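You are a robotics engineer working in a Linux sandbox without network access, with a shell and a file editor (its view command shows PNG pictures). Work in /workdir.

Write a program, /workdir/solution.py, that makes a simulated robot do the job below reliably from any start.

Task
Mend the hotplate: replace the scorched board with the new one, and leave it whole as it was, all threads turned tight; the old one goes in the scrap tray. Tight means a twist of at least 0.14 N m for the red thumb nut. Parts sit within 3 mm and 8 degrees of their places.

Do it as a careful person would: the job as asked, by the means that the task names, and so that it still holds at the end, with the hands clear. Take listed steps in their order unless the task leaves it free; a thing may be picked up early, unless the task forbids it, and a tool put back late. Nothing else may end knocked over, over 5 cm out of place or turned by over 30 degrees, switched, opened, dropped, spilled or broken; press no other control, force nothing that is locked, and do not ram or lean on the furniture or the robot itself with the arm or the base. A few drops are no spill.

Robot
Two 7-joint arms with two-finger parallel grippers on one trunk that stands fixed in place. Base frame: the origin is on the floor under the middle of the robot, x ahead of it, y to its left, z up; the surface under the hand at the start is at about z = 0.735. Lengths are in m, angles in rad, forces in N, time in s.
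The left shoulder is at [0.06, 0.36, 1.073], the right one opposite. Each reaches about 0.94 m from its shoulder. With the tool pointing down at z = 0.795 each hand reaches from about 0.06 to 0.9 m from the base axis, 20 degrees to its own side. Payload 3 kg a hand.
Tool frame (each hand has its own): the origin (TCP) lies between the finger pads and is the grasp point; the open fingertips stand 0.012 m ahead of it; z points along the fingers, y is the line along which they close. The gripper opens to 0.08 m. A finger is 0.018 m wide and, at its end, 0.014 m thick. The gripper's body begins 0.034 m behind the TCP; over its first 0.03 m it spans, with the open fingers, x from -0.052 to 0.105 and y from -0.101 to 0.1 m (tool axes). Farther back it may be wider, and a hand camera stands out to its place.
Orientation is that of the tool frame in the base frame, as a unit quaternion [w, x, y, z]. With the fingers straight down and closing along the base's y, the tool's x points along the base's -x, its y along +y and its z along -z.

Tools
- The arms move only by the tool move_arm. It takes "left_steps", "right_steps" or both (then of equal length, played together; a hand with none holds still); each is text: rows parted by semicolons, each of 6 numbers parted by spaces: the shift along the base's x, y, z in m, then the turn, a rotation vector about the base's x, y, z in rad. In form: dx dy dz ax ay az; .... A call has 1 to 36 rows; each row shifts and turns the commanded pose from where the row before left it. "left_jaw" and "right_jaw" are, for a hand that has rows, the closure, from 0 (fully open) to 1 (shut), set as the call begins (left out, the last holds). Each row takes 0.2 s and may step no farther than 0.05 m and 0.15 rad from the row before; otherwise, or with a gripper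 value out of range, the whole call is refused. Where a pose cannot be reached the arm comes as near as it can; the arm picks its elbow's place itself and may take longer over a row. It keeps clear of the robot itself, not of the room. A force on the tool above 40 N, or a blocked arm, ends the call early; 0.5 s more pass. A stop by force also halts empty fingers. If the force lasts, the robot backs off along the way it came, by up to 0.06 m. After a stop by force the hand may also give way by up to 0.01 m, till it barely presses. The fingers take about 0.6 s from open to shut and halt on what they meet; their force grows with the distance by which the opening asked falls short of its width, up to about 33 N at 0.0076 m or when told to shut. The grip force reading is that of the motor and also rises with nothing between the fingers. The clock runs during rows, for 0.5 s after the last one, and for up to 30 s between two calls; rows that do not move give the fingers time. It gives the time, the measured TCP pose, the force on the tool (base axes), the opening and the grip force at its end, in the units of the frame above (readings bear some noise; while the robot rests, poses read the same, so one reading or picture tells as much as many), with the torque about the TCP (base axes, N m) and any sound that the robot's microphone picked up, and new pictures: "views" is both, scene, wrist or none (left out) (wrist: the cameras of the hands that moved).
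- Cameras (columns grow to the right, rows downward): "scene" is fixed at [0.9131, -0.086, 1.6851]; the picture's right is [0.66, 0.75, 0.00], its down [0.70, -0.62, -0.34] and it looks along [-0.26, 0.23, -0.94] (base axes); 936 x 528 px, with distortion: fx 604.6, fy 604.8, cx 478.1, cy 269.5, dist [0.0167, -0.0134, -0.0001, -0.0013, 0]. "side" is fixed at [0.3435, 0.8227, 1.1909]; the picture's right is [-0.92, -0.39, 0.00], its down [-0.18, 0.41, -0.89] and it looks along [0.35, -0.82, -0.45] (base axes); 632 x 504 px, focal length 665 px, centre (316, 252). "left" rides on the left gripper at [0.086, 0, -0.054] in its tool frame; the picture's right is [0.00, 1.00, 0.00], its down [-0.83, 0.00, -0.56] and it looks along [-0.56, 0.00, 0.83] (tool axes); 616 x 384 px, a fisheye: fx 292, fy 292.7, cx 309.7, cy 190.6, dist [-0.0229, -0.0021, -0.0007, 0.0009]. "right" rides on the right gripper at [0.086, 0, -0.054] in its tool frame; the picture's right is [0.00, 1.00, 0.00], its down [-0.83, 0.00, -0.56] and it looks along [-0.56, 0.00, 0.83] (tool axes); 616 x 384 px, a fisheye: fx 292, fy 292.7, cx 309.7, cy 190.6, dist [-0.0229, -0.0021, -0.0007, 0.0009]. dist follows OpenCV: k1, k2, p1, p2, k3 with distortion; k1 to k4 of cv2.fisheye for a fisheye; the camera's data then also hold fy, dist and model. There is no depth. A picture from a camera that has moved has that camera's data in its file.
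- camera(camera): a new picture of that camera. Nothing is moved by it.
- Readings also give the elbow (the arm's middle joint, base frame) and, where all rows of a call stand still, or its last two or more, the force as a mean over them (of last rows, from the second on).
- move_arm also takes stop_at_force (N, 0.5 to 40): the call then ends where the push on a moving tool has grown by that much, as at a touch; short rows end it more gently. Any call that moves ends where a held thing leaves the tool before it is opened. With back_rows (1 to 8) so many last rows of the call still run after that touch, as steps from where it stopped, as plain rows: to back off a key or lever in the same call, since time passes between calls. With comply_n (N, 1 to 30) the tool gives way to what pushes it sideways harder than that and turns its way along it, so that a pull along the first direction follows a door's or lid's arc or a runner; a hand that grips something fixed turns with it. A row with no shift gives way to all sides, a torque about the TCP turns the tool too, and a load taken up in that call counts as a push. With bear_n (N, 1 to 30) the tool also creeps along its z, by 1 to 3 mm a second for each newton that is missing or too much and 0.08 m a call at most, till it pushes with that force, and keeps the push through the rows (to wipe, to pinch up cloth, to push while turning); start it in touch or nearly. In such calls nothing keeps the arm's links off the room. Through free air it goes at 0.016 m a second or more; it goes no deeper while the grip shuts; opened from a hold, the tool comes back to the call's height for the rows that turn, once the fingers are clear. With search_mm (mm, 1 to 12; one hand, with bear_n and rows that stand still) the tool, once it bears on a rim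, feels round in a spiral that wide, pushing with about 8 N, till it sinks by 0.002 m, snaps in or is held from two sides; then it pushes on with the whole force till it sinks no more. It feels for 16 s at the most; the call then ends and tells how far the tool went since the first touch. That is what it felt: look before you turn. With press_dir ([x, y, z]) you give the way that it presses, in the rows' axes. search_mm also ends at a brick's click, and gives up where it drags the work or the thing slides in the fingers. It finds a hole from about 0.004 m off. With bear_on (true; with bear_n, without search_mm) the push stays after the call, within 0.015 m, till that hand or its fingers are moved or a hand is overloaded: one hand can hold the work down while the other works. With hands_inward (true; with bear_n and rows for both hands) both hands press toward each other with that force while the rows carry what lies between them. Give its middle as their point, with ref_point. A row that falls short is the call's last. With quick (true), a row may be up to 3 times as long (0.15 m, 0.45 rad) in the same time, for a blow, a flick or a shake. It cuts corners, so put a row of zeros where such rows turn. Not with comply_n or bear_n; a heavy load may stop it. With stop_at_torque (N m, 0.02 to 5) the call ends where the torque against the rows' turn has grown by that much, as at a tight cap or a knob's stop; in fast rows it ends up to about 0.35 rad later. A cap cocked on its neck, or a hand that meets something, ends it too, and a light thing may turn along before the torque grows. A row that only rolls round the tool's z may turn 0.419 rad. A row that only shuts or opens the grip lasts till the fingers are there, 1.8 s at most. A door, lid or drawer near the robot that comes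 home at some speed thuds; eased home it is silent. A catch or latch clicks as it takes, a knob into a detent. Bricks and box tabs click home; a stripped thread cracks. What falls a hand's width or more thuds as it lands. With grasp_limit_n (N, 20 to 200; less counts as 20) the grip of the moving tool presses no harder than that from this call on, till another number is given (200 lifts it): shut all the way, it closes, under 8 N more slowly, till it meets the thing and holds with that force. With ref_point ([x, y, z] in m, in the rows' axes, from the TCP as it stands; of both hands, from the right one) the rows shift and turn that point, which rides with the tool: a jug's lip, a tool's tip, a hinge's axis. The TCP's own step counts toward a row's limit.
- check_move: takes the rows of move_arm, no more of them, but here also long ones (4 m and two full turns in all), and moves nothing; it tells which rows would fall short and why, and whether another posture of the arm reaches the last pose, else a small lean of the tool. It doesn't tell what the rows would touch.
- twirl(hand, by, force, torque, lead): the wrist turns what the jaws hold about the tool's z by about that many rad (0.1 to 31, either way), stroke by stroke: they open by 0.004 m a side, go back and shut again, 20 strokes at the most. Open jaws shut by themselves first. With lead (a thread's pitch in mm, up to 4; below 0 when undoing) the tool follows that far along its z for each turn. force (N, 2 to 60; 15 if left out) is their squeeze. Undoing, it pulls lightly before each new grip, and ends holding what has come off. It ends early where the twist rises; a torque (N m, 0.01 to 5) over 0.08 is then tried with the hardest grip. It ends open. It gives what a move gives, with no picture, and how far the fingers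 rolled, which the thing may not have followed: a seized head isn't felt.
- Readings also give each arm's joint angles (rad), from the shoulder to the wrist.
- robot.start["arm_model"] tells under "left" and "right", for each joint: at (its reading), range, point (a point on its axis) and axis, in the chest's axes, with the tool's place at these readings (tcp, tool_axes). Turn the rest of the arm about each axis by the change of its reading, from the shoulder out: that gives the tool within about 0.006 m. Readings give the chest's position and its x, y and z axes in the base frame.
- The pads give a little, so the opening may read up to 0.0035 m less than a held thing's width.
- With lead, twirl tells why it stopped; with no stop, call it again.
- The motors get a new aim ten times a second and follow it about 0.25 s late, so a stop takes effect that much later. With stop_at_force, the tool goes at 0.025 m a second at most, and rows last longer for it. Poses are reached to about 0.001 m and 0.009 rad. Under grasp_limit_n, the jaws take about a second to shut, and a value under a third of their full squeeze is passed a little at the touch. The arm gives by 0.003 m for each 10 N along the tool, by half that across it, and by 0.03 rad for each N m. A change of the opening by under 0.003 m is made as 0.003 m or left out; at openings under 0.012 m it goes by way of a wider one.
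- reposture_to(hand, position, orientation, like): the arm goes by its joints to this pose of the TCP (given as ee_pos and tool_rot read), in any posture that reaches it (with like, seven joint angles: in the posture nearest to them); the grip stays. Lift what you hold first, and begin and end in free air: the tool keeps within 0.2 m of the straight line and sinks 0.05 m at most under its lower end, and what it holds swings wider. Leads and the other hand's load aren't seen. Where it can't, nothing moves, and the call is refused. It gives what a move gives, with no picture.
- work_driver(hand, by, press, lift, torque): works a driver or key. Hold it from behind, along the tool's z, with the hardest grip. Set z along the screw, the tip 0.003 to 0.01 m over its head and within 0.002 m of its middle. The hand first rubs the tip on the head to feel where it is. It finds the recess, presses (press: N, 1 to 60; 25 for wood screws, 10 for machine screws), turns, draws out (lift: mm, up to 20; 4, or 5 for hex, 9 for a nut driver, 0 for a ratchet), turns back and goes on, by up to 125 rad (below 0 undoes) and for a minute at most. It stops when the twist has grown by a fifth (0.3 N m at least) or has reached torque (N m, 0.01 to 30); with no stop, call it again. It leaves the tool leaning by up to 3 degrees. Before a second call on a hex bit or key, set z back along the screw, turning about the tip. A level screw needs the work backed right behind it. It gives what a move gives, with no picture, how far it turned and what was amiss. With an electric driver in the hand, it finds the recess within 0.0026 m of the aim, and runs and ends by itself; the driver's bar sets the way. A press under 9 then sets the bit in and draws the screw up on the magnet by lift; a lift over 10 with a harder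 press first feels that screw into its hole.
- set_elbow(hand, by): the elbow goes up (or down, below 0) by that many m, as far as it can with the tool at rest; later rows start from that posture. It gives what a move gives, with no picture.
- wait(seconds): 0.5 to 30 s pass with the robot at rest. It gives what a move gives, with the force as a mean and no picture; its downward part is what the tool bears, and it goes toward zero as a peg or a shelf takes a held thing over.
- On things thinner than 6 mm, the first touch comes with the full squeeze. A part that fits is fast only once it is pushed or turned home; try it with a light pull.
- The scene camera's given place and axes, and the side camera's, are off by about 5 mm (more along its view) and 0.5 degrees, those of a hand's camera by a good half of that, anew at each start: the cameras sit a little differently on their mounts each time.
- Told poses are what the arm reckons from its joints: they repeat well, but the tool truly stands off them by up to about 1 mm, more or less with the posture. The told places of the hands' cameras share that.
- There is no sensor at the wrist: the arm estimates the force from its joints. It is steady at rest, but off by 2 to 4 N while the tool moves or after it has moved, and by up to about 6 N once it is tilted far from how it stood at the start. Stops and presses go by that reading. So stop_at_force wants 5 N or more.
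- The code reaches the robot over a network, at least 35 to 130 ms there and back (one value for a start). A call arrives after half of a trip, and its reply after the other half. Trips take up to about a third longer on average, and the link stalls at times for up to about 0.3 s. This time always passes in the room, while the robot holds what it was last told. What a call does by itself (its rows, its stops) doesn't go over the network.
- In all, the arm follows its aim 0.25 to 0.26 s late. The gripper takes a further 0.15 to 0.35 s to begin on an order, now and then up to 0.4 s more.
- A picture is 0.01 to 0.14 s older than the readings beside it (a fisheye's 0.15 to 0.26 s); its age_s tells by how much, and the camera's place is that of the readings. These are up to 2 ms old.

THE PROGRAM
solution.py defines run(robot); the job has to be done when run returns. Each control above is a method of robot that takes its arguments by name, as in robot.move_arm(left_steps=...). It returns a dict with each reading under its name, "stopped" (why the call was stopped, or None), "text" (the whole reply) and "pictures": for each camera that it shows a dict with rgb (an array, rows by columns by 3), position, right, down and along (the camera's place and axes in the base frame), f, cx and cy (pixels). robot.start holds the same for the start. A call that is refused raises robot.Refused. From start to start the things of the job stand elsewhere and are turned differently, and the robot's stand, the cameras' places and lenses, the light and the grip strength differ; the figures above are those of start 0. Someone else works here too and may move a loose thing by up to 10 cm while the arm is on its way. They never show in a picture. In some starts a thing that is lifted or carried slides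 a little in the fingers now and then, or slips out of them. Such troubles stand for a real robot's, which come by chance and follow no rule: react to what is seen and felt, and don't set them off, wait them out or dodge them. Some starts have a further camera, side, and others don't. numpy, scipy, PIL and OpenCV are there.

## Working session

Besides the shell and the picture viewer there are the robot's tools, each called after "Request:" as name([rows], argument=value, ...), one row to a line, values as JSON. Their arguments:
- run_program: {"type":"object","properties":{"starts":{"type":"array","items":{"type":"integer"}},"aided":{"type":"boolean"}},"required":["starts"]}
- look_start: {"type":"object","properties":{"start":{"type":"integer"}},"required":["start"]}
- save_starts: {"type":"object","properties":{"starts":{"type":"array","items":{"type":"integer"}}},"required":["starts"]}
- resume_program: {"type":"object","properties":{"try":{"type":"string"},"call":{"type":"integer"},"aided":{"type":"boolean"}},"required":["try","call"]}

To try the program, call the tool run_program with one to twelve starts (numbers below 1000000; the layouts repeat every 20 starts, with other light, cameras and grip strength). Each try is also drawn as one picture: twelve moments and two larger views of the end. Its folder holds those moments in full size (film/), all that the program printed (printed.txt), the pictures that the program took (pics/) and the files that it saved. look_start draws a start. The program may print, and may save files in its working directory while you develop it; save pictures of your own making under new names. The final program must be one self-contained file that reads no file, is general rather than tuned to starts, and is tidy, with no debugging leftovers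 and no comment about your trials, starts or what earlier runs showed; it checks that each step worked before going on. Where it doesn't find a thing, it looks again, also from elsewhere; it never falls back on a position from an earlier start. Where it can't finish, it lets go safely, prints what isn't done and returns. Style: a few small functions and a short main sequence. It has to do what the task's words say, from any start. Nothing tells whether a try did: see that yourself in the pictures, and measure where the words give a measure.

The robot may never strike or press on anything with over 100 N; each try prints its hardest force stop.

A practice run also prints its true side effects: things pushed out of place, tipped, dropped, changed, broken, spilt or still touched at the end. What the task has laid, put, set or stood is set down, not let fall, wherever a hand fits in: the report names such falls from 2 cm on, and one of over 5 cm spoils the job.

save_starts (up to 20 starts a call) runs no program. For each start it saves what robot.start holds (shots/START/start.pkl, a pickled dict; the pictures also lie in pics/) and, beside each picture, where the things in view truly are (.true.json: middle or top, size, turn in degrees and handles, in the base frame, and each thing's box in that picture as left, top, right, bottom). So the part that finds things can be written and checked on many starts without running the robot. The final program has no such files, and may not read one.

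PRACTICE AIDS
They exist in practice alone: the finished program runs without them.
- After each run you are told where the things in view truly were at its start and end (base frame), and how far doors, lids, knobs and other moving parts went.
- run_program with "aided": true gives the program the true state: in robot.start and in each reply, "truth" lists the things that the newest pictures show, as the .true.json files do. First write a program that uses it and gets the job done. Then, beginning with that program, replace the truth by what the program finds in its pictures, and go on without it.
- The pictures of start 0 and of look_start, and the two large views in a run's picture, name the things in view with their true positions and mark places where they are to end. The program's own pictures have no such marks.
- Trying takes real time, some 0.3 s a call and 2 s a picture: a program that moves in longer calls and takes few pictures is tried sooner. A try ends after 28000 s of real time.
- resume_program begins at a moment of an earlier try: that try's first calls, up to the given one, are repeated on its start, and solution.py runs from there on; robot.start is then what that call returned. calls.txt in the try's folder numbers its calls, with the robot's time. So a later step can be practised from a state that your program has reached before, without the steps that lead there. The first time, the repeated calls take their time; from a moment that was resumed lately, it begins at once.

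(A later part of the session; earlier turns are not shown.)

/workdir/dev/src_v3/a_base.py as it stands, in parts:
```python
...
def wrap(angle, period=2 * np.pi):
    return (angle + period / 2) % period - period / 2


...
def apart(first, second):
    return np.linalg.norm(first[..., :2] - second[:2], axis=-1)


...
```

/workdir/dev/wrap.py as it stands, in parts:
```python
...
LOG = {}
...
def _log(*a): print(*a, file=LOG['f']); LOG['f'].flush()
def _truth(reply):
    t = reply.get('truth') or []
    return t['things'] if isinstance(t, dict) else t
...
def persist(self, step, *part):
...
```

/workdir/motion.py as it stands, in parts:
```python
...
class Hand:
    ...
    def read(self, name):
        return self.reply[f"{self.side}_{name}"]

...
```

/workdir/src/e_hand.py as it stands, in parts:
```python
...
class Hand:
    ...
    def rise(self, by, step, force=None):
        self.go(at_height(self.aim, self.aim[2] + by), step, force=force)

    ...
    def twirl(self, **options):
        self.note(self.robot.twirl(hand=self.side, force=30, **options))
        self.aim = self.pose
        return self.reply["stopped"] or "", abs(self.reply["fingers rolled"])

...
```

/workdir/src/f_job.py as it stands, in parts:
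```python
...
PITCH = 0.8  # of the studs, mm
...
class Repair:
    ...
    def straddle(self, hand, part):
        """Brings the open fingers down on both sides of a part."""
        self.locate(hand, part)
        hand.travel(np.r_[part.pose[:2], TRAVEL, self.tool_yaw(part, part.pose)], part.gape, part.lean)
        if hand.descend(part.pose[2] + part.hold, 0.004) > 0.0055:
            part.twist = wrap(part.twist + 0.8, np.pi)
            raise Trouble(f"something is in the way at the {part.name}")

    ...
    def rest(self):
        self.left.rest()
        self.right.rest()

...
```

```bash
cd /workdir; cat src/f_job.py; cat dev/x_tight.py; cat dev/wrap.py; cat dev/build.py
```

```text
# ---------------------------------------------------------------- the job

@dataclass(eq=False)
class Thing:
    name: str
    outline: np.ndarray
    period: float  # it looks the same when turned by this much; 0 if it is round
    hold: float = 0.0  # height of the TCP over its foot in a grasp
    width: float = 0.0  # where it is grasped
    gape: float = 0.0  # opening with which the fingers pass it
    seat: np.ndarray = None  # its pose in the hotplate
    rests: tuple = (-0.002, 0.006)  # how far over its seat it may stop when it has gone in
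    seated: bool = False
    twist: float = 0.0  # turn of the fingers about a round thing, to miss what lies beside it
    pose: np.ndarray = None
    lean: tuple = LEVEL
    held: np.ndarray = None  # its pose in the hand
    spot: np.ndarray = None  # its place on the table


def offset(centre, z=0.0):
    return np.array([centre.real, centre.imag, z, 0.0]) / 1000


FULL = 2 * np.pi
PITCH = 0.8  # of the studs, mm
CELL = 0.0015  # of the table's map
CORNER = offset(125 - 83j, 25) + [0, 0, 0, np.pi / 4]  # a board laid across the housing's nearest right corner
NUDGES = 1.2 * np.array([0, -1, 1, 1j, -1j, -1 - 1j, -1 + 1j, 1 + 1j, 1 - 1j, 2, -2])


class Repair:
    def __init__(self, robot):
        self.left, self.right = Hand(robot, "left"), Hand(robot, "right")
        self.base, self.tray = Thing("hotplate", None, FULL), Thing("scrap tray", TRAY, np.pi)
        self.sensor = Thing("heat sensor", SENSOR, 0, 0.014, 0.024, 0.036, offset(0j, 54), (-0.001, 0.005))
        self.nuts = [Thing(f"thumb nut {k + 1}", NUT, 0, 0.0145, 0.022, 0.033, offset(post, 43), (0.0024, 0.0064))
                     for k, post in enumerate(POSTS)]
        self.coil = Thing("heating coil", COIL, FULL / 3, 0.0205, 0.034, 0.048, offset(0j, 36))
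        self.duct = Thing("air duct", DUCT, np.pi, 0.0215, 0.032, 0.0365, offset(40 - 52j, 9.6))
        self.old, self.new = (Thing(name, BOARD, FULL, 0.023, 0.024, 0.034, offset(40 - 52j, 8), (-0.002, 0.004))
                              for name in ("scorched board", "new board"))
        self.covers = [self.sensor, *self.nuts, self.coil, self.duct]
        self.things = [self.base, self.tray, self.old, self.new, *self.covers]
        self.dragged = np.zeros(2)
        for part in (self.old, *self.covers):
            part.seated = True

    # ------------------------------------------------------------ finding things

    def base_outline(self):
        return joined(FITTINGS, *(placed(NUT, post, 43) if nut.seated else placed(STUD, post)
                                  for nut, post in zip(self.nuts, POSTS)))

    def place_base(self, pose):
        self.base.pose = pose
        for part in self.things:
            if part.seated:
                part.pose = compose(pose, part.seat)

    def measure(self, hand, thing, near, lean):
        """Notes the thing's pose if it lies near the given one. Seen from opposite sides, camera errors cancel."""
        size = extent(thing.outline)
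        views = hand.look_round(near, max(TRAVEL + 0.3 * size, near[2] + 0.06), 0, (0.95, 0.95 - np.pi))
        turn = thing.period / 2 if thing is self.coil else min(thing.period, 0.15)
        score, pose, lean = search(views, thing.outline, near, 0.008, turn, 0.002, (-0.005, 0, 0.005), leans=[lean])
        if score < (0.42 if size > 0.05 else 0.52) or pose[2] < TABLE - 0.004:
            return False
        z = near[2] if abs(pose[2] - near[2]) < 0.0025 else max(pose[2], TABLE)
        thing.pose = np.r_[pose[:2], z, thing.pose[3] + wrap(pose[3] - thing.pose[3], thing.period or FULL)]
        thing.lean = tuple(lean) if np.hypot(*lean) > 0.06 else LEVEL
        return True

    def seek(self, hand, thing):
        """Looks round for a thing that is not where it was: on top of things, on the table, farther off."""
        size = extent(thing.outline)
        taken = [other.pose for other in self.things if other is not thing and other.pose is not None
                 and (other.outline is thing.outline or other.period == thing.period == 0)]
        gap = min(0.0015 + size / 20, 0.005)
        for reach, top in ((0.12, 0.055), (0.12, 0), (0.24, 0)):
            views = hand.look_round(thing.pose, 0.88 + reach, reach - 0.06, (1.4, -0.7, -2.8))
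            _, guess, lean = search(views, thing.outline, at_height(thing.pose, TABLE), reach, thing.period / 2, gap,
                                    np.arange(0, top + gap, 2.5 * gap), taken)
            if guess[2] < TABLE + 0.004:
                guess[2] = TABLE
            elif thing.period and thing.hold:
                _, guess, lean = search(views, thing.outline, guess, gap, 0.15, gap, (-gap, gap), leans=LEANS)
            if self.measure(hand, thing, guess, lean):
                return
            taken.append(guess)
        raise Trouble(f"cannot find the {thing.name}")

    def locate(self, hand, thing):
        if not self.measure(hand, thing, thing.pose, thing.lean):
            self.seek(hand, thing)

    def locate_base(self):
        self.base.outline = self.base_outline()
        self.locate(self.left, self.base)
        self.place_base(at_height(self.base.pose, TABLE))

    def find_hotplate(self):
        whole = joined(self.base_outline(), placed(WINDING, 0j, 36))
        for x, y in ((0.53, 0.15), (0.65, 0.3), (0.6, -0.05), (0.42, 0.2)):
            views = [self.left.look_from(x, y, 1.05)]
            coil = search(views, WINDING, np.array([x + 0.15, y, TABLE + 0.036, 0]), 0.35, 0, 0.005)
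            fit = search(views, whole, at_height(coil.pose, TABLE), 0.006, np.pi, 0.003)
            if fit.score > 0.45:
                return self.place_base(fit.pose)
        raise Trouble("cannot find the hotplate")

    def survey(self):
        """Finds the hotplate, the tray and the new board, and maps where the table is bare."""
        self.right.rest()
        self.find_hotplate()
        x, y = self.base.pose[:2]
        self.left.calibrate(min(x, 0.72), y + 0.27)
        views = [self.left.look_from(x - 0.12, y + dy, 0.98) for dy in (0.33, 0.08, -0.17)]
        self.cells = lattice((x, y + 0.05), (0.22, 0.5), CELL, TABLE)
        self.bare = bare_table(views, self.cells)
        self.locate_base()
        for thing in (self.tray, self.new):
            fits = [search([view], thing.outline, np.r_[x, view.origin[1], TABLE, 0], 0.22, thing.period / 2, 0.007,
                           taken=[self.old.pose]) for view in views[::2]]
            score, thing.pose, _ = max(fits, key=lambda fit: fit.score)
            if score < 0.45:
                self.seek(self.left, thing)

    # ------------------------------------------------------------ room on the table

    def footprint(self, thing, pose):
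        outline = HOUSING if thing is self.base else thing.outline
        corners = (outline[:, :2] @ about_z(pose[3])[:2, :2].T + pose[:2] - self.cells[0, 0, :2]) / CELL
        hull = cv2.convexHull(np.int32(np.round(corners[:, ::-1])))
        return cv2.fillConvexPoly(np.zeros(self.bare.shape, np.uint8), hull, 1)

    def clearance(self, part):
        """For each cell of the map, the distance to anything that is in the part's way."""
        free = self.bare.copy()
        for other in self.things:
            for pose in (None if other.seated else other.pose, other.spot):
                if other is not part and pose is not None:
                    free[self.footprint(other, pose) > 0] = False
        return ndimage.distance_transform_edt(np.pad(free, 1))[1:-1, 1:-1].astype(np.float32) * CELL

    def reserve(self, part):
        """Chooses a bare spot beside the hotplate where the part and the fingers fit and the hands reach."""
        base, clear = self.base.pose, self.clearance(part)
        hands = [self.left, self.right] if part is self.old else [self.left]
        allowed = (apart(self.cells, base) > 0.155) & np.all([hand.reaches(self.cells) for hand in hands], 0)
        away = apart(self.cells, base + [-0.05, 0.25, 0, 0])
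        room = 0.002 if part in (self.coil, self.old) else 0.021
        options = []
        for yaw in base[3] + np.arange(-0.5, 0.5, 1 / 16 if part.period else 1) * part.period:
            shape = self.footprint(part, np.r_[self.cells[70, 70], yaw])[:141, :141]
            spare = cv2.erode(clear, shape, borderValue=0) - room
            cost = away - 8 * np.minimum(spare, 0.012) + 0.01 * abs(yaw - base[3])
            cost[~allowed | (spare < 0)] = np.inf
            options.append((cost.min(), *self.cells.reshape(-1, 3)[cost.argmin()], yaw))
        if min(options)[0] < np.inf:
            part.spot = np.array(min(options)[1:])
            facing = self.facing(part.spot)
            part.spot[3] = facing + wrap(part.spot[3] - facing, part.period or FULL)
        elif part is self.old:
            part.spot = compose(base, CORNER)
        elif part.spot is None:
            raise Trouble(f"no room on the table for the {part.name}")

    def drag(self, shift):
        """Slides the whole hotplate along the table by the coil's hub."""
        hand = self.left
        self.grasp(hand, self.coil)
        start = hand.pose
        hand.rise(0.002, 0.001)
        hand.go(hand.aim + np.r_[shift, 0, 0], 0.002, force=20)
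        self.dragged += (hand.pose - start)[:2]
        self.place_base(self.base.pose + (hand.pose - start) * [1, 1, 0, 0])
        self.release(hand)
        self.locate_base()

    def make_room(self):
        """Pulls the hotplate closer if a nut is out of reach, and chooses a spot for each part."""
        hand = self.left
        far = max((nut.pose for nut in self.nuts), key=lambda pose: apart(pose, hand.shoulder))
        if not hand.reaches(far):
            self.drag((hand.shoulder - far[:2]) * (1 - (REACH - 0.002) / apart(far, hand.shoulder)))
        if not all(hand.reaches(nut.pose, 0.005) for nut in self.nuts):
            raise Trouble("a thumb nut is out of reach")
        relayed = [] if hand.reaches(self.tray.pose) or self.right.reaches(self.old.pose) else [self.old]
        for part in (self.coil, *relayed, self.duct, self.sensor, *self.nuts):
            self.reserve(part)

    # ------------------------------------------------------------ handling parts

    def facing(self, pose):
        """The tool's yaw with the camera away from the hotplate's tall parts; beside its wall, square to that."""
        base = self.base.pose
        local = compose(inverse(base), pose)
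        wall = HOUSING[apart(HOUSING, local).argmin()]
        if local[2] < 0.02 and apart(wall, local) < 0.033:
            return base[3] + np.arctan2(-wall[3], -wall[2])
        return np.arctan2(*(base - pose)[1::-1]) if apart(base, pose) > 0.1 else base[3]

    def tool_yaw(self, thing, pose):
        return pose[3] if thing.period else self.facing(pose) + thing.twist

    def straddle(self, hand, part):
        """Brings the open fingers down on both sides of a part."""
        self.locate(hand, part)
        hand.travel(np.r_[part.pose[:2], TRAVEL, self.tool_yaw(part, part.pose)], part.gape, part.lean)
        if hand.descend(part.pose[2] + part.hold, 0.004) > 0.0055:
            part.twist = wrap(part.twist + 0.8, np.pi)
            raise Trouble(f"something is in the way at the {part.name}")

    def take_hold(self, hand, part):
        """Notes how the part sits in the fingers, which have centred and squared it."""
        if not hand.holds(part):
            hand.grip(part.gape)
            self.seek(hand, part)
            raise Trouble(f"the fingers missed the {part.name}")
        hand.load, part.twist, part.lean = part, 0.0, LEVEL
        part.held = compose(inverse(hand.pose), part.pose) * [1, 0, 1, 0]

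    def grasp(self, hand, part):
        self.straddle(hand, part)
        hand.grip(0)
        self.take_hold(hand, part)

    def lower(self, hand, goal, start=TRAVEL):
        """Lowers the held part onto `goal` and tells how far above it the part came to rest."""
        tool = compose(np.r_[goal[:3], self.tool_yaw(hand.load, goal)], inverse(hand.load.held))
        hand.travel(at_height(tool, start))
        if start < tool[2] + 0.025 or hand.descend(tool[2] + 0.022, 0.005) < 0.002:
            hand.descend(tool[2] - 0.005, 0.0012)
        return hand.pose[2] - tool[2]

    def release(self, hand):
        part, hand.load = hand.load, None
        part.pose = compose(hand.pose, part.held)
        hand.grip(part.gape)
        hand.rise(0.03, 0.01)

    def set_down(self, hand, goal):
        part = hand.load
        self.lower(hand, goal)
        self.release(hand)
        part.pose[2] = goal[2]

    def let_go(self):
        """Sets down whatever is held, and looks where a part that slipped out has come down."""
        for hand in (self.left, self.right):
            part = hand.load
            if part and not hand.holds(part):
                part.pose, hand.load = compose(hand.pose, part.held), None
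                self.seek(hand, part)
            elif part and part.seated:
                self.release(hand)
            elif part:
                self.set_down(hand, part.pose if part.spot is None else part.spot)

    # ------------------------------------------------------------ taking apart

    def turn(self, nut, way, **options):
        """Twirls a nut down (1) or up (-1) its stud for a while; gives why it stopped and how far it rolled."""
        stopped, rolled = self.left.twirl(by=31 * way, lead=PITCH * way, **options)
        rise = np.clip(nut.pose[2] - way * rolled / FULL * PITCH / 1000 - TABLE - nut.seat[2], 0, 0.005)
        nut.pose = at_height(self.left.pose, TABLE + nut.seat[2] + rise)
        return stopped, rolled

    def unscrew(self, nut):
        hand = self.left
        for _ in range(6):
            self.straddle(hand, nut)
            if "come off" in self.turn(nut, -1)[0]:
                nut.pose[2] = hand.pose[2] - nut.hold - 0.001
                return self.take_hold(hand, nut)
        raise Trouble(f"the {nut.name} does not come off")

    def pull_off(self, cap):
        """Pulls a snap cap until it pops, or rises without the hotplate's weight hanging on it."""
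        hand = self.left
        self.grasp(hand, cap)
        before = hand.weight()
        for step in (0.0005, 0.005, 0.002):
            hand.rise(0.005, step)
            if hand.heard("pop") or hand.weight() < before + 4.5:
                return
            hand.rise(-0.005, 0.002)
        raise Trouble(f"the {cap.name} does not come off")

    def take_out(self, hand, part):
        if part.seated and hand is self.left:
            self.locate_base()
        if part.seated and part in self.nuts:
            self.unscrew(part)
        elif part.seated and part is self.sensor:
            self.pull_off(part)
        else:
            self.grasp(hand, part)
        part.seated = False
        hand.rise(0.025, 0.005)

    def park(self, part):
        self.reserve(part)
        self.take_out(self.left, part)
        self.set_down(self.left, part.spot)
        self.locate(self.left, part)
        if apart(part.pose, self.base.pose) < 0.12:
            raise Trouble(f"the {part.name} still lies in the hotplate")

    def scrap(self):
        """The old board goes to the tray: with the right hand if the tray is far, by way of the table if need be."""
        board = self.old
        hand = self.left if self.left.reaches(self.tray.pose) else self.right
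        if hand is self.right:
            if not hand.reaches(board.pose, 0.012):
                self.park(board)
            self.left.rest()
            hand.calibrate(self.tray.pose[0] - 0.08, self.tray.pose[1])
        self.locate(hand, self.tray)
        self.take_out(hand, board)
        goals = [compose(at_height(self.tray.pose, TABLE) + [0, 0, 0, turn], offset(-20 - 4j, 4)) for turn in (0, np.pi)]
        self.set_down(hand, min(goals, key=lambda goal: apart(goal, hand.shoulder)))
        self.locate(hand, board)
        self.locate(hand, self.tray)
        if apart(compose(board.pose, offset(20 + 4j)), self.tray.pose) > 0.02 or board.pose[2] > TABLE + 0.008:
            raise Trouble("the scorched board does not lie in the tray")
        board.spot = None
        self.right.rest()

    # ------------------------------------------------------------ putting together

    def insert(self, part):
        """Takes up a part and feels it into its seat, as far as it goes without force."""
        hand, start = self.left, TRAVEL
        self.locate_base()
        self.grasp(hand, part)
        for nudge in NUDGES:
            height = self.lower(hand, compose(self.base.pose, part.seat + offset(nudge)), start)
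            if part.rests[0] < height < part.rests[1]:
                return
            start = hand.pose[2] + 0.004
        raise Trouble(f"the {part.name} does not go into its place")

    def tighten(self, nut):
        hand, total = self.left, 0.0
        hand.load, nut.seated, nut.pose = None, True, compose(hand.pose, nut.held)
        for _ in range(6):
            stopped, rolled = self.turn(nut, 1, torque=0.22 if total < 45 else 0.17)
            total += rolled
            if "torque asked for" in stopped and total > 25:
                return
            self.straddle(hand, nut)
        raise Trouble(f"the {nut.name} does not get tight")

    def press_home(self, cap):
        for force in (20, 27, 34):
            self.left.rise(-0.016, 0.001, force)
            if self.left.heard("snap"):
                return
        raise Trouble(f"the {cap.name} does not snap in")

    def put_in(self, part):
        if part.seated:
            self.park(part)
        self.insert(part)
        if part in self.nuts:
            self.tighten(part)
        else:
            if part is self.sensor:
                self.press_home(part)
            self.release(self.left)
        part.seated = True
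        self.locate_base()
        seat = part.pose
        self.locate(self.left, part)
        off = np.abs(part.pose - seat)
        if apart(part.pose, seat) > 0.0024 or part.pose[2] > seat[2] + 0.002 or off[3] > 0.08 or part.lean != LEVEL:
            raise Trouble(f"the {part.name} does not sit in its place")

    def slide_back(self):
        if np.linalg.norm(self.dragged) > 0.008:
            self.drag(-self.dragged)

    def rest(self):
        self.left.rest()
        self.right.rest()

    def persist(self, step, *part):
        """Tries a step a few times, each time with empty hands. Gives what went wrong in the end, or None."""
        for _ in range(7):
            try:
                self.let_go()
                return step(*part)
            except (Trouble, self.left.robot.Refused) as error:
                trouble = error
        return trouble


def run(robot):
    job = Repair(robot)
    steps = [("look the table over", job.survey), ("make room", job.make_room),
             *((f"take off the {part.name}", job.park, part) for part in job.covers),
             ("put the scorched board in the scrap tray", job.scrap),
             *((f"fit the {part.name}", job.put_in, part) for part in (job.new, *job.covers[::-1])),
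             ("leave the hotplate where it stood", job.slide_back)]
    for done, (name, *step) in enumerate(steps):
        if trouble := job.persist(*step):
            print(f"Could not {name}: {trouble}. Not done: " + "; ".join(each[0] for each in steps[done:]))
            break
    job.persist(job.rest)
# forces the corner relay; measures each nut's tightness at the end
_res = Repair.reserve
def reserve(self, part):
    bare = self.bare
    if part is self.old: self.bare = bare & False
    try: _res(self, part)
    finally: self.bare = bare
Repair.reserve = reserve
_rest = Repair.rest
def rest(self):
    h = self.left
    for nut in self.nuts:
        if not nut.seated or LOG.get('measured'): continue
        self.straddle(h, nut); h.grip(0); h.note(h.robot.wait(seconds=0.5)); m0 = h.reply['left_moment'][2]; y0 = h.pose[3]; out = []
        for _ in range(7):
            h.play([[0, 0, 0, 0, 0, -0.02]] + [[0] * 6] * 3); out.append(f"{np.degrees(y0 - h.pose[3]):.1f}:{h.reply['left_moment'][2] - m0:.2f}")
        _log('TIGHT', nut.name, f'm0 {m0:.2f}', *out)
        h.aim = h.pose; h.grip(nut.gape); h.rise(0.03, 0.01)
    LOG['measured'] = 1
    _rest(self)
Repair.rest = rest


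# ======== development logging (not part of the final program)
import sys, time, pickle, traceback, functools, os
np.set_printoptions(suppress=True, linewidth=220)
LOG = {}
def _f(p): return '(%.1f %.1f %.1f %.1f)' % (*(np.asarray(p[:3]) * 1e3), np.degrees(p[3]))
def _log(*a): print(*a, file=LOG['f']); LOG['f'].flush()
def _truth(reply):
    t = reply.get('truth') or []
    return t['things'] if isinstance(t, dict) else t
def _tp(t):
    off = {'heating coil': (-0.0115, 0), 'new board': (-0.02, -0.004), 'scorched board': (-0.02, -0.004), 'hotplate': (-0.03, 0)}.get(t['name'], (0, 0))
    y = np.radians(t['yaw']); return np.r_[np.array(t['centre'][:2]) + about_z(y)[:2, :2] @ off, t['foot_top_z'][0], y]
def _kind(o):
    for n, m in (('red thumb nut', NUT), ('heat sensor', SENSOR), ('heating coil', COIL), ('air duct', DUCT), ('board', BOARD), ('scrap tray', TRAY), ('stud', STUD), ('winding', WINDING)):
        if o is m: return n
    return 'hotplate'
class Proxy:
    def __init__(s, robot): s.r = robot; s.start = robot.start; s.Refused = robot.Refused; s.n = 0
    def __getattr__(s, name):
        def call(**kw):
            s.n += 1
            try: r = getattr(s.r, name)(**kw)
            except s.Refused as e: _log('   REFUSED', name, e); raise
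            if name == 'camera':
                LOG['truth'] = _truth(r); h = getattr(LOG['job'], kw['camera'], None); LOG['pic'] = s.n; r['pictures'][kw['camera']]['n'] = s.n
                pickle.dump(dict(pic=r['pictures'][kw['camera']], truth=LOG['truth'], pose=h.pose, mount=h.mount, opening=h.opening, load=h.load and h.load.name), open(f'v{s.n}.pkl', 'wb'))
            elif name == 'reposture_to': _log('     reposture', np.round(r[kw['hand'] + '_joint angles'], 1), r.get('stopped'))
            elif name == 'twirl' or r.get('stopped') or r.get('heard') or 'stop_at_force' in kw:
                k = 'right' if 'right_steps' in kw else 'left'
                st = str(r.get('stopped') or ''); st = 'F@' + st.split()[3] if 'changed by as much' in st else st[:90]
                _log(f'     #{s.n} {name[:5]} p{np.round(np.array(r[k + "_ee_pos"]) * 1e3, 1)} F{r[k + "_wrist_force"]} op{r[k + "_opening"]}', r.get('fingers rolled', ''), r.get('heard', ''), st)
            if 'time' in r: LOG['t'] = r['time']
            return r
        return call
_search = search
def search(views, outline, pose, reach, *a, **kw):
    fit = _search(views, outline, pose, reach, *a, **kw); sc, p, lean = fit; k = _kind(outline); extra = ''
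    T = [t for t in LOG.get('truth', []) if t['name'] == k or (k == 'board' and t['name'] in ('new board', 'scorched board'))]
    if T:
        t = min(T, key=lambda t: apart(_tp(t), p)); d = p - _tp(t); d[3] = wrap(d[3], np.pi) if k not in ('red thumb nut', 'heat sensor') else 0
        extra = 'err' + _f(d) + (f' tilt{t["tilt"]}' if t['tilt'] else '')
    _log(f'    v{",".join(str(v.picture["n"]) for v in views)} {k} r{reach} s{sc:.2f}', _f(p), 'd' + _f(p - pose), extra, f'lean{np.round(lean, 2)}' if lean.any() else '')
    return fit
_calibrate = calibrate
def calibrate(*a):
    m = _calibrate(*a); _log('    mount', np.round(m[0] * 1e3, 2), m[1], round(m[2] * 1e3, 3)); return m
def _traced(name, depth):
    f = getattr(Repair, name)
    def g(self, *a):
        LOG['job'] = self
        if depth == 0: _log(f'== {name}', *[x.name for x in a if isinstance(x, Thing)], f't{LOG.get("t", 0):.0f} call {LOG["p"].n} real {time.time() - LOG["t0"]:.0f}')
        try: r = f(self, *a)
        except Trouble as e:
            if not getattr(e, 'seen', 0): _log(f'  !! TROUBLE in {name}: {e}', *([np.round(self.left.joints, 1), _f(self.left.pose)] if 'arrive' in str(e) else [])); e.seen = 1
            raise
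        if name == 'lower': _log(f'   lower -> {r * 1e3:.1f}')
        if name == 'take_hold': _log('   held', _f(a[1].held))
        if name == 'reserve': _log('   spot', a[0].name, _f(a[0].spot))
        return r
    setattr(Repair, name, g)
for _n in ('survey', 'make_room', 'park', 'scrap', 'put_in', 'slide_back'): _traced(_n, 0)
for _n in ('lower', 'take_hold', 'reserve', 'let_go'): _traced(_n, 1)
_run = run
def run(robot):
    LOG['f'] = open('log.txt', 'w'); LOG['t0'] = time.time(); LOG['p'] = Proxy(robot)
    try: _run(LOG['p'])
    except Exception: _log(traceback.format_exc()); print('CRASH', traceback.format_exc()[-300:])
    _log('end', LOG.get('t'), 'real', time.time() - LOG['t0'])
_persist = Repair.persist
RESUME = None
def persist(self, step, *part):
    LOG['k'] = LOG.get('k', -1) + 1; LOG['job'] = self
    if RESUME:
        if LOG['k'] < RESUME['k']: return
        if LOG['k'] == RESUME['k']:
            for t, d in zip(self.things, RESUME['things']): vars(t).update({k: d[k] for k in ('seated', 'pose', 'spot')})
            self.left.mount, self.right.mount = RESUME['mounts']; self.bare = RESUME['bare']; self.dragged = RESUME.get('dragged', np.zeros(2))
            self.cells = RESUME['cells'][0] + np.stack(np.broadcast_arrays(*np.ogrid[:self.bare.shape[0], :self.bare.shape[1]], 0), -1) * 0.0015
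    if hasattr(self, 'bare'):
        pickle.dump(dict(k=LOG['k'], dragged=self.dragged, things=[{k: v for k, v in vars(t).items() if k != 'outline'} for t in self.things], cells=(self.cells[0, 0], self.cells.shape), bare=self.bare, mounts=(self.left.mount, self.right.mount)), open(f'state{LOG["p"].n}.pkl', 'wb'))
    return _persist(self, step, *part)
Repair.persist = persist
import glob,sys,zlib,base64
s=''.join(open(f).read() for f in sorted(glob.glob('/workdir/src/*.py')))
if sys.argv[1]=='dev': s+=open('/workdir/dev/wrap.py').read()
for f in sys.argv[2:]:
    if f.endswith('.pkl'): s+='\nimport zlib,base64\nRESUME=pickle.loads(zlib.decompress(base64.b64decode(%r)))\n'%base64.b64encode(zlib.compress(open(f,'rb').read()))
    else: s+='\n'+open(f).read()
open('/workdir/solution.py','w').write(s); compile(s,'solution.py','exec'); print(len(s.split('\n')),'lines')
```

```bash
cd /workdir; python3 - <<'E'
import glob,re,numpy as np
R=[];M=[]
for f in glob.glob('runs/024_*/log.txt'):
    for l in open(f):
        if l.startswith('TIGHT'):
            w=l.split(); M.append(float(w[5])); R.append([[float(x) for x in p.split(':')] for p in w[6:]])
R=np.array(R);M=np.array(M)
print('m0',M.mean(),M.std())
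print('deg',R[...,0].mean(0).round(2)); print('delta',R[...,1].mean(0).round(3),R[...,1].std(0).round(3))
A=R[...,1]+M[:,None]; print('abs',A.mean(0).round(3),A.std(0).round(3))
print(np.sort(A[:,1:].mean(1)).round(2))
E
grep -h twirl runs/024_start120/log.txt | cut -c1-250; ls runs/024_start120; sed -n 1,5p runs/024_start120/calls.txt | cut -c1-400
```

```text
m0 0.06027777777777778 0.11788615296856708
deg [0.89 2.08 3.21 4.38 5.51 6.68 7.79]
delta [0.088 0.093 0.084 0.097 0.108 0.113 0.1  ] [0.075 0.084 0.101 0.107 0.119 0.116 0.108]
abs [0.148 0.153 0.145 0.157 0.169 0.173 0.16 ] [0.112 0.111 0.096 0.096 0.103 0.109 0.11 ]
[-0.03  0.03  0.04  0.05  0.05  0.05  0.08  0.09  0.09  0.09  0.1   0.1
  0.11  0.13  0.13  0.15  0.16  0.17  0.17  0.18  0.18  0.18  0.18  0.19
  0.2   0.2   0.21  0.22  0.22  0.24  0.27  0.28  0.28  0.3   0.32  0.33]
     #89 twirl p[777.7  99.6 792.8] F[-0.5, 0.5, -0.9] op0.034 -15.359  
     #99 twirl p[777.7 100.1 796.5] F[-1.2, -0.2, 0.0] op0.0327 -15.533  
     #109 twirl p[777.9  99.7 801.6] F[-0.9, 0.6, -1.1] op0.0211 -9.25  it has come off its thread and is still held
     #138 twirl p[816.7 237.8 794.3] F[-1.9, -0.3, -0.6] op0.0331 -15.708  
     #148 twirl p[817.6 239.3 796.3] F[-1.2, -0.2, -1.4] op0.034 -15.708  
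     #158 twirl p[817.2 240.  802.7] F[-2.1, 0.8, -1.4] op0.0211 -9.425  it has come off its thread and is still held
     #188 twirl p[680.  204.6 794.1] F[-2.8, 2.1, -0.9] op0.0342 -15.882  
     #198 twirl p[679.5 205.5 796.2] F[-2.3, 1.3, 0.5] op0.0327 -15.882  
     #208 twirl p[680.  206.4 802.8] F[-1.6, -0.5, -0.4] op0.0211 -6.458  it has come off its thread and is still held
     #502 twirl p[678.7 206.6 793.9] F[-1.6, 0.6, -0.2] op0.0327 18.5  
     #512 twirl p[677.2 207.  793.4] F[-3.2, -0.3, -0.6] op0.0336 18.5  
     #522 twirl p[677.5 206.8 791.7] F[-2.5, 1.6, 1.8] op0.0338 1.536  the twist at the wrist rose to the torque asked for
     #556 twirl p[814.6 241.5 794.1] F[-1.6, 2.5, -1.5] op0.0331 18.151  
     #566 twirl p[814.6 241.5 791.8] F[-1.5, 0.9, -0.9] op0.0338 18.151  
     #576 twirl p[814.6 241.7 792.5] F[-2.6, -0.5, 0.5] op0.0336 1.798  the twist at the wrist rose to the torque asked for
     #613 twirl p[774.1 105.1 793.2] F[-3.6, 1.5, 0.9] op0.0327 18.326  
     #623 twirl p[773.1 104.2 791.9] F[-4.3, 0.6, 0.6] op0.0327 18.326  
     #633 twirl p[773.4 104.5 792.2] F[-2.0, 1.5, -1.4] op0.0327 1.484  the twist at the wrist rose to the torque asked for
calls.txt
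film
film.png
log.txt
pics
printed.txt
solution.py
state123.pkl
state173.pkl
state223.pkl
state253.pkl
state283.pkl
state376.pkl
state411.pkl
state44.pkl
state446.pkl
state481.pkl
state535.pkl
state589.pkl
state646.pkl
state683.pkl
state74.pkl
v10.pkl
v103.pkl
v106.pkl
v120.pkl
v123.pkl
v126.pkl
v129.pkl
v132.pkl
v135.pkl
v14.pkl
v142.pkl
v145.pkl
v152.pkl
v155.pkl
v170.pkl
v173.pkl
v176.pkl
v179.pkl
v18.pkl
v182.pkl
v185.pkl
v192.pkl
v195.pkl
v202.pkl
v205.pkl
v21.pkl
v220.pkl
v223.pkl
v226.pkl
v229.pkl
v232.pkl
v235.pkl
v25.pkl
v250.pkl
v253.pkl
v256.pkl
v259.pkl
v262.pkl
v265.pkl
v280.pkl
v283.pkl
v286.pkl
v289.pkl
v29.pkl
v292.pkl
v295.pkl
v310.pkl
v313.pkl
v317.pkl
v32.pkl
v320.pkl
v324.pkl
v328.pkl
v331.pkl
v335.pkl
v339.pkl
v342.pkl
v345.pkl
v348.pkl
v35.pkl
v351.pkl
v366.pkl
v369.pkl
v372.pkl
v375.pkl
v379.pkl
v38.pkl
v382.pkl
v385.pkl
v388.pkl
v4.pkl
v402.pkl
v405.pkl
v408.pkl
v41.pkl
v411.pkl
v414.pkl
v417.pkl
v420.pkl
v423.pkl
v437.pkl
v44.pkl
v440.pkl
v443.pkl
v446.pkl
v449.pkl
v452.pkl
v455.pkl
v458.pkl
v47.pkl
v472.pkl
v475.pkl
v478.pkl
v481.pkl
v484.pkl
v487.pkl
v490.pkl
v493.pkl
v50.pkl
v506.pkl
v509.pkl
v516.pkl
v519.pkl
v526.pkl
v529.pkl
v53.pkl
v532.pkl
v535.pkl
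v538.pkl
v541.pkl
v544.pkl
v547.pkl
v56.pkl
v560.pkl
v563.pkl
v570.pkl
v573.pkl
v580.pkl
v583.pkl
v586.pkl
v589.pkl
v592.pkl
v595.pkl
v598.pkl
v601.pkl
v617.pkl
v620.pkl
v627.pkl
v630.pkl
v637.pkl
v640.pkl
v643.pkl
v646.pkl
v649.pkl
v652.pkl
v655.pkl
v658.pkl
v674.pkl
v677.pkl
v680.pkl
v683.pkl
v686.pkl
v689.pkl
v7.pkl
v706.pkl
v709.pkl
v71.pkl
v726.pkl
v729.pkl
v74.pkl
v77.pkl
v80.pkl
v83.pkl
v86.pkl
v93.pkl
v96.pkl
1 2.6 s move_arm
2 4.0 s move_arm
3 5.2 s wait
4 5.3 s camera
5 8.3 s move_arm
```

```bash
cd /workdir
python3 - <<'E'
import pickle
d=pickle.load(open('runs/024_start120/v646.pkl','rb'))
for t in d['truth']: print(t)
E
cat > dev/x_torque.py <<'E'
# loosens each nut a little, tightens as the program does, then steps the torque and watches the true yaw
def _run(robot):
    job = Repair(robot); LOG['job'] = job
    job.persist(job.survey); job.persist(job.make_room)
    h = job.left
    def yaw(nut):
        T = _truth(robot.camera(camera='scene')) + _truth(robot.camera(camera='left'))
        N = [t for t in T if t['name'] == 'red thumb nut' and apart(np.array(t['centre']), nut.pose) < 0.02]
        B = [t for t in T if t['name'] == 'hotplate']
        return f"nut {N[0]['yaw'] if N else None} z {N[0]['foot_top_z'] if N else None} base {B[0]['yaw'] if B else None}"
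    for k, nut in enumerate(job.nuts):
        job.straddle(h, nut); _log('TQ', nut.name, 'initial', yaw(nut))
        s, r = h.twirl(by=-2, lead=-PITCH); _log('TQ loosened', s, r, yaw(nut))
        job.straddle(h, nut)
        s, r = h.twirl(by=31, lead=PITCH, torque=0.22); _log('TQ tightened .22', s, r, yaw(nut)); _log('TXT', h.reply['text'][-500:])
        for t in (0.1, 0.14, 0.17, 0.2, 0.22, 0.25, 0.28, 0.32):
            s, r = h.twirl(by=1, lead=PITCH, torque=t); _log('TQ', t, s[:60], r, yaw(nut), h.reply.get('heard'))
        h.rise(0.03, 0.01)
    job.rest()
E
python3 - <<'E'
import re
s=open('/workdir/dev/wrap.py').read()
s=s.replace("""                pickle.dump(dict(pic=r['pictures'][kw['camera']], truth""","""                if h: pickle.dump(dict(pic=r['pictures'][kw['camera']], truth""")
open('/workdir/dev/wrap.py','w').write(s)
E
python3 dev/build.py dev dev/x_torque.py
```

```text
{'name': 'hotplate', 'centre': [0.761, 0.155, 0.766], 'size': [0.26, 0.18, 0.062], 'yaw': -77.0, 'tilt': 0, 'foot_top_z': [0.735, 0.797]}
{'name': 'new board', 'centre': [0.722, 0.115, 0.753], 'size': [0.1, 0.058, 0.02], 'yaw': -77.0, 'tilt': 0, 'foot_top_z': [0.743, 0.763]}
{'name': 'air duct', 'centre': [0.713, 0.133, 0.756], 'size': [0.04, 0.032, 0.022], 'yaw': -77.0, 'tilt': 0, 'foot_top_z': [0.745, 0.766]}
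{'name': 'heating coil', 'centre': [0.757, 0.173, 0.78], 'size': [0.159, 0.159, 0.018], 'yaw': -77.0, 'tilt': 0, 'foot_top_z': [0.771, 0.789]}
{'name': 'heat sensor', 'centre': [0.627, 0.486, 0.741], 'size': [0.024, 0.024, 0.013], 'yaw': -67.0, 'tilt': 0, 'foot_top_z': [0.735, 0.748]}
{'name': 'red thumb nut', 'centre': [0.773, 0.104, 0.784], 'size': [0.022, 0.022, 0.012], 'yaw': -130.0, 'tilt': 0, 'foot_top_z': [0.778, 0.79]}
{'name': 'red thumb nut', 'centre': [0.814, 0.241, 0.784], 'size': [0.022, 0.022, 0.012], 'yaw': -117.0, 'tilt': 0, 'foot_top_z': [0.778, 0.79]}
{'name': 'red thumb nut', 'centre': [0.676, 0.208, 0.784], 'size': [0.022, 0.022, 0.012], 'yaw': 80.0, 'tilt': 0, 'foot_top_z': [0.778, 0.79]}
{'name': 'scorched board', 'centre': [0.715, -0.13, 0.749], 'size': [0.1, 0.058, 0.02], 'yaw': 82.0, 'tilt': 0, 'foot_top_z': [0.739, 0.759]}
{'name': 'scrap', 'top': [0.715, -0.131, 0.739], 'size': [0.144, 0.104], 'yaw': -98.0}
{'name': 'soldering gun plug', 'centre': [0.868, -0.075, 0.773], 'size': [0.024, 0.016, 0.022], 'yaw': -99.0, 'tilt': 0, 'foot_top_z': [0.762, 0.784]}
{'name': 'power strip switch', 'centre': [0.899, -0.08, 0.765], 'moves': 'turns', 'axis': [0.99, -0.16, 0.0], 'pivot': [0.9, -0.08, 0.763], 'now': 12.0, 'shut_open': [-12.0, 12.0]}
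{'name': 'soldering gun cord', 'centre': [0.929, -0.071, 0.758], 'corners': [[1.119, -0.072, 0.833], [1.119, -0.072, 0.833], [0.838, -0.033, 0.738], [0.839, -0.156, 0.744]], 'top_z': 0.834}
{'name': 'red clip lead', 'centre': [1.017, 0.128, 0.75], 'corners': [[1.058, 0.122, 0.782], [1.053, 0.126, 0.783], [0.975, 0.113, 0.738], [0.971, 0.105, 0.736]], 'top_z': 0.783}
{'name': 'scrap tray', 'centre': [0.715, -0.131, 0.746], 'size': [0.15, 0.11, 0.022], 'yaw': -98.0, 'tilt': 0, 'foot_top_z': [0.735, 0.757]}
{'name': 'black clip lead', 'centre': [1.019, 0.142, 0.752], 'corners': [[1.069, 0.125, 0.782], [0.969, 0.142, 0.738], [0.962, 0.133, 0.736], [1.069, 0.125, 0.782]], 'top_z': 0.782}
901 lines
```

Request:
run_program(starts=[120,125], aided=true)

```text
start 120: the program ran to its end; ended at 527 s after 196 calls; force stops 0; side effects: none; picture: runs/025_start120/film.png
truly, at the start (base frame, m): hotplate middle [0.765, 0.15, 0.766], turned -76.0 degrees; new board middle [0.654, 0.382, 0.745], turned -113.0 degrees; air duct middle [0.717, 0.128, 0.756], turned -76.0 degrees; heating coil middle [0.76, 0.168, 0.78], turned -76.0 degrees; heat sensor middle [0.757, 0.18, 0.796], turned -76.0 degrees; red thumb nut middle [0.777, 0.1, 0.784], turned -76.0 degrees; red thumb nut middle [0.816, 0.237, 0.784], turned -76.0 degrees; red thumb nut middle [0.679, 0.202, 0.784], turned -76.0 degrees; scorched board middle [0.726, 0.11, 0.753], turned -76.0 degrees; scrap top [0.715, -0.131, 0.739], turned -98.0 degrees; scrap tray middle [0.715, -0.131, 0.746], turned -98.0 degrees; soldering gun plug middle [0.868, -0.075, 0.773], turned -99.0 degrees; timer knob middle [0.665, -0.426, 0.747], turned -90.0 degrees; power strip switch middle [0.899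, -0.08, 0.765], turned to 12.0 degrees (shut -12.0, open 12.0); black box capacitor middle [0.635, 0.62, 0.751], turned -90.0 degrees; white gear middle [0.745, -0.425, 0.745], turned -90.0 degrees
truly, at the end (base frame, m): hotplate middle [0.764, 0.152, 0.766], turned -76.0 degrees; new board middle [0.654, 0.382, 0.745], turned -113.0 degrees; air duct middle [0.716, 0.129, 0.756], turned -76.0 degrees; heating coil middle [0.76, 0.17, 0.78], turned -76.0 degrees; heat sensor middle [0.757, 0.181, 0.796], turned -76.0 degrees; red thumb nut middle [0.776, 0.101, 0.784], turned -126.0 degrees; red thumb nut middle [0.816, 0.238, 0.784], turned -127.0 degrees; red thumb nut middle [0.678, 0.204, 0.784], turned -126.0 degrees; scorched board middle [0.724, 0.111, 0.753], turned -76.0 degrees; scrap top [0.715, -0.131, 0.739], turned -98.0 degrees; contact block middle [0.632, -0.495, 0.753], turned -90.0 degrees; timer knob middle [0.665, -0.426, 0.747], turned -90.0 degrees; switch cam middle [0.64, -0.558, 0.742], turned -90.0 degrees; black box capacitor middle [0.635, 0.62, 0.751], turned -90.0 degrees; blue gear middle [0.7, -0.488, 0.745], turned -90.0 degrees; yellow gear middle [0.708, -0.558, 0.745], turned -90.0 degrees
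truly, parts that move: power strip switch turns from -12 (shut) to 12 (open) degrees: 12 at the start, 12 to 12 on the way, 12 at the end; red clip jaw turns from 0 (shut) to 28 (open) degrees: -0 at the start, -0 to -0 on the way, -0 at the end

start 125: the program ran to its end; ended at 557 s after 196 calls; force stops 0; side effects: none; picture: runs/025_start125/film.png
truly, at the start (base frame, m): hotplate middle [0.674, 0.166, 0.766], turned -87.0 degrees; new board middle [0.646, 0.372, 0.745], turned -179.0 degrees; air duct middle [0.623, 0.153, 0.756], turned -87.0 degrees; heating coil middle [0.673, 0.185, 0.78], turned -87.0 degrees; heat sensor middle [0.673, 0.196, 0.796], turned -87.0 degrees; red thumb nut middle [0.678, 0.114, 0.784], turned -87.0 degrees; red thumb nut middle [0.741, 0.241, 0.784], turned -87.0 degrees; red thumb nut middle [0.599, 0.233, 0.784], turned -87.0 degrees; scorched board middle [0.628, 0.133, 0.753], turned -87.0 degrees; scrap top [0.619, -0.131, 0.739], turned -93.0 degrees; scrap tray middle [0.619, -0.131, 0.746], turned -93.0 degrees; soldering gun plug middle [0.768, -0.075, 0.773], turned -99.0 degrees; power strip switch middle [0.799, -0.08, 0.765], turned to 12.0 degrees (shut -12.0, open 12.0); black box capacitor middle [0.535, 0.62, 0.751], turned -90.0 degrees; timer knob middle [0.565, -0.426, 0.747], turned -90.0 degrees; soldering gun cord middle [0.829, -0.071, 0.758]
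truly, at the end (base frame, m): hotplate middle [0.672, 0.167, 0.766], turned -86.0 degrees; new board middle [0.646, 0.372, 0.745], turned -179.0 degrees; air duct middle [0.621, 0.153, 0.756], turned -86.0 degrees; heating coil middle [0.671, 0.185, 0.78], turned -86.0 degrees; heat sensor middle [0.67, 0.197, 0.796], turned -86.0 degrees; red thumb nut middle [0.676, 0.115, 0.784], turned -135.0 degrees; red thumb nut middle [0.738, 0.242, 0.784], turned -139.0 degrees; red thumb nut middle [0.597, 0.233, 0.784], turned -138.0 degrees; scorched board middle [0.627, 0.133, 0.753], turned -86.0 degrees; scrap top [0.619, -0.131, 0.739], turned -93.0 degrees; contact block middle [0.532, -0.495, 0.753], turned -90.0 degrees; timer knob middle [0.565, -0.426, 0.747], turned -90.0 degrees; switch cam middle [0.54, -0.558, 0.742], turned -90.0 degrees; blue gear middle [0.6, -0.488, 0.745], turned -90.0 degrees; black box capacitor middle [0.535, 0.62, 0.751], turned -90.0 degrees; yellow gear middle [0.608, -0.558, 0.745], turned -90.0 degrees
truly, parts that move: power strip switch turns from -12 (shut) to 12 (open) degrees: 12 at the start, 12 to 12 on the way, 12 at the end; red clip jaw turns from 0 (shut) to 28 (open) degrees: -0 at the start, -0 to -0 on the way, -0 at the end
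```

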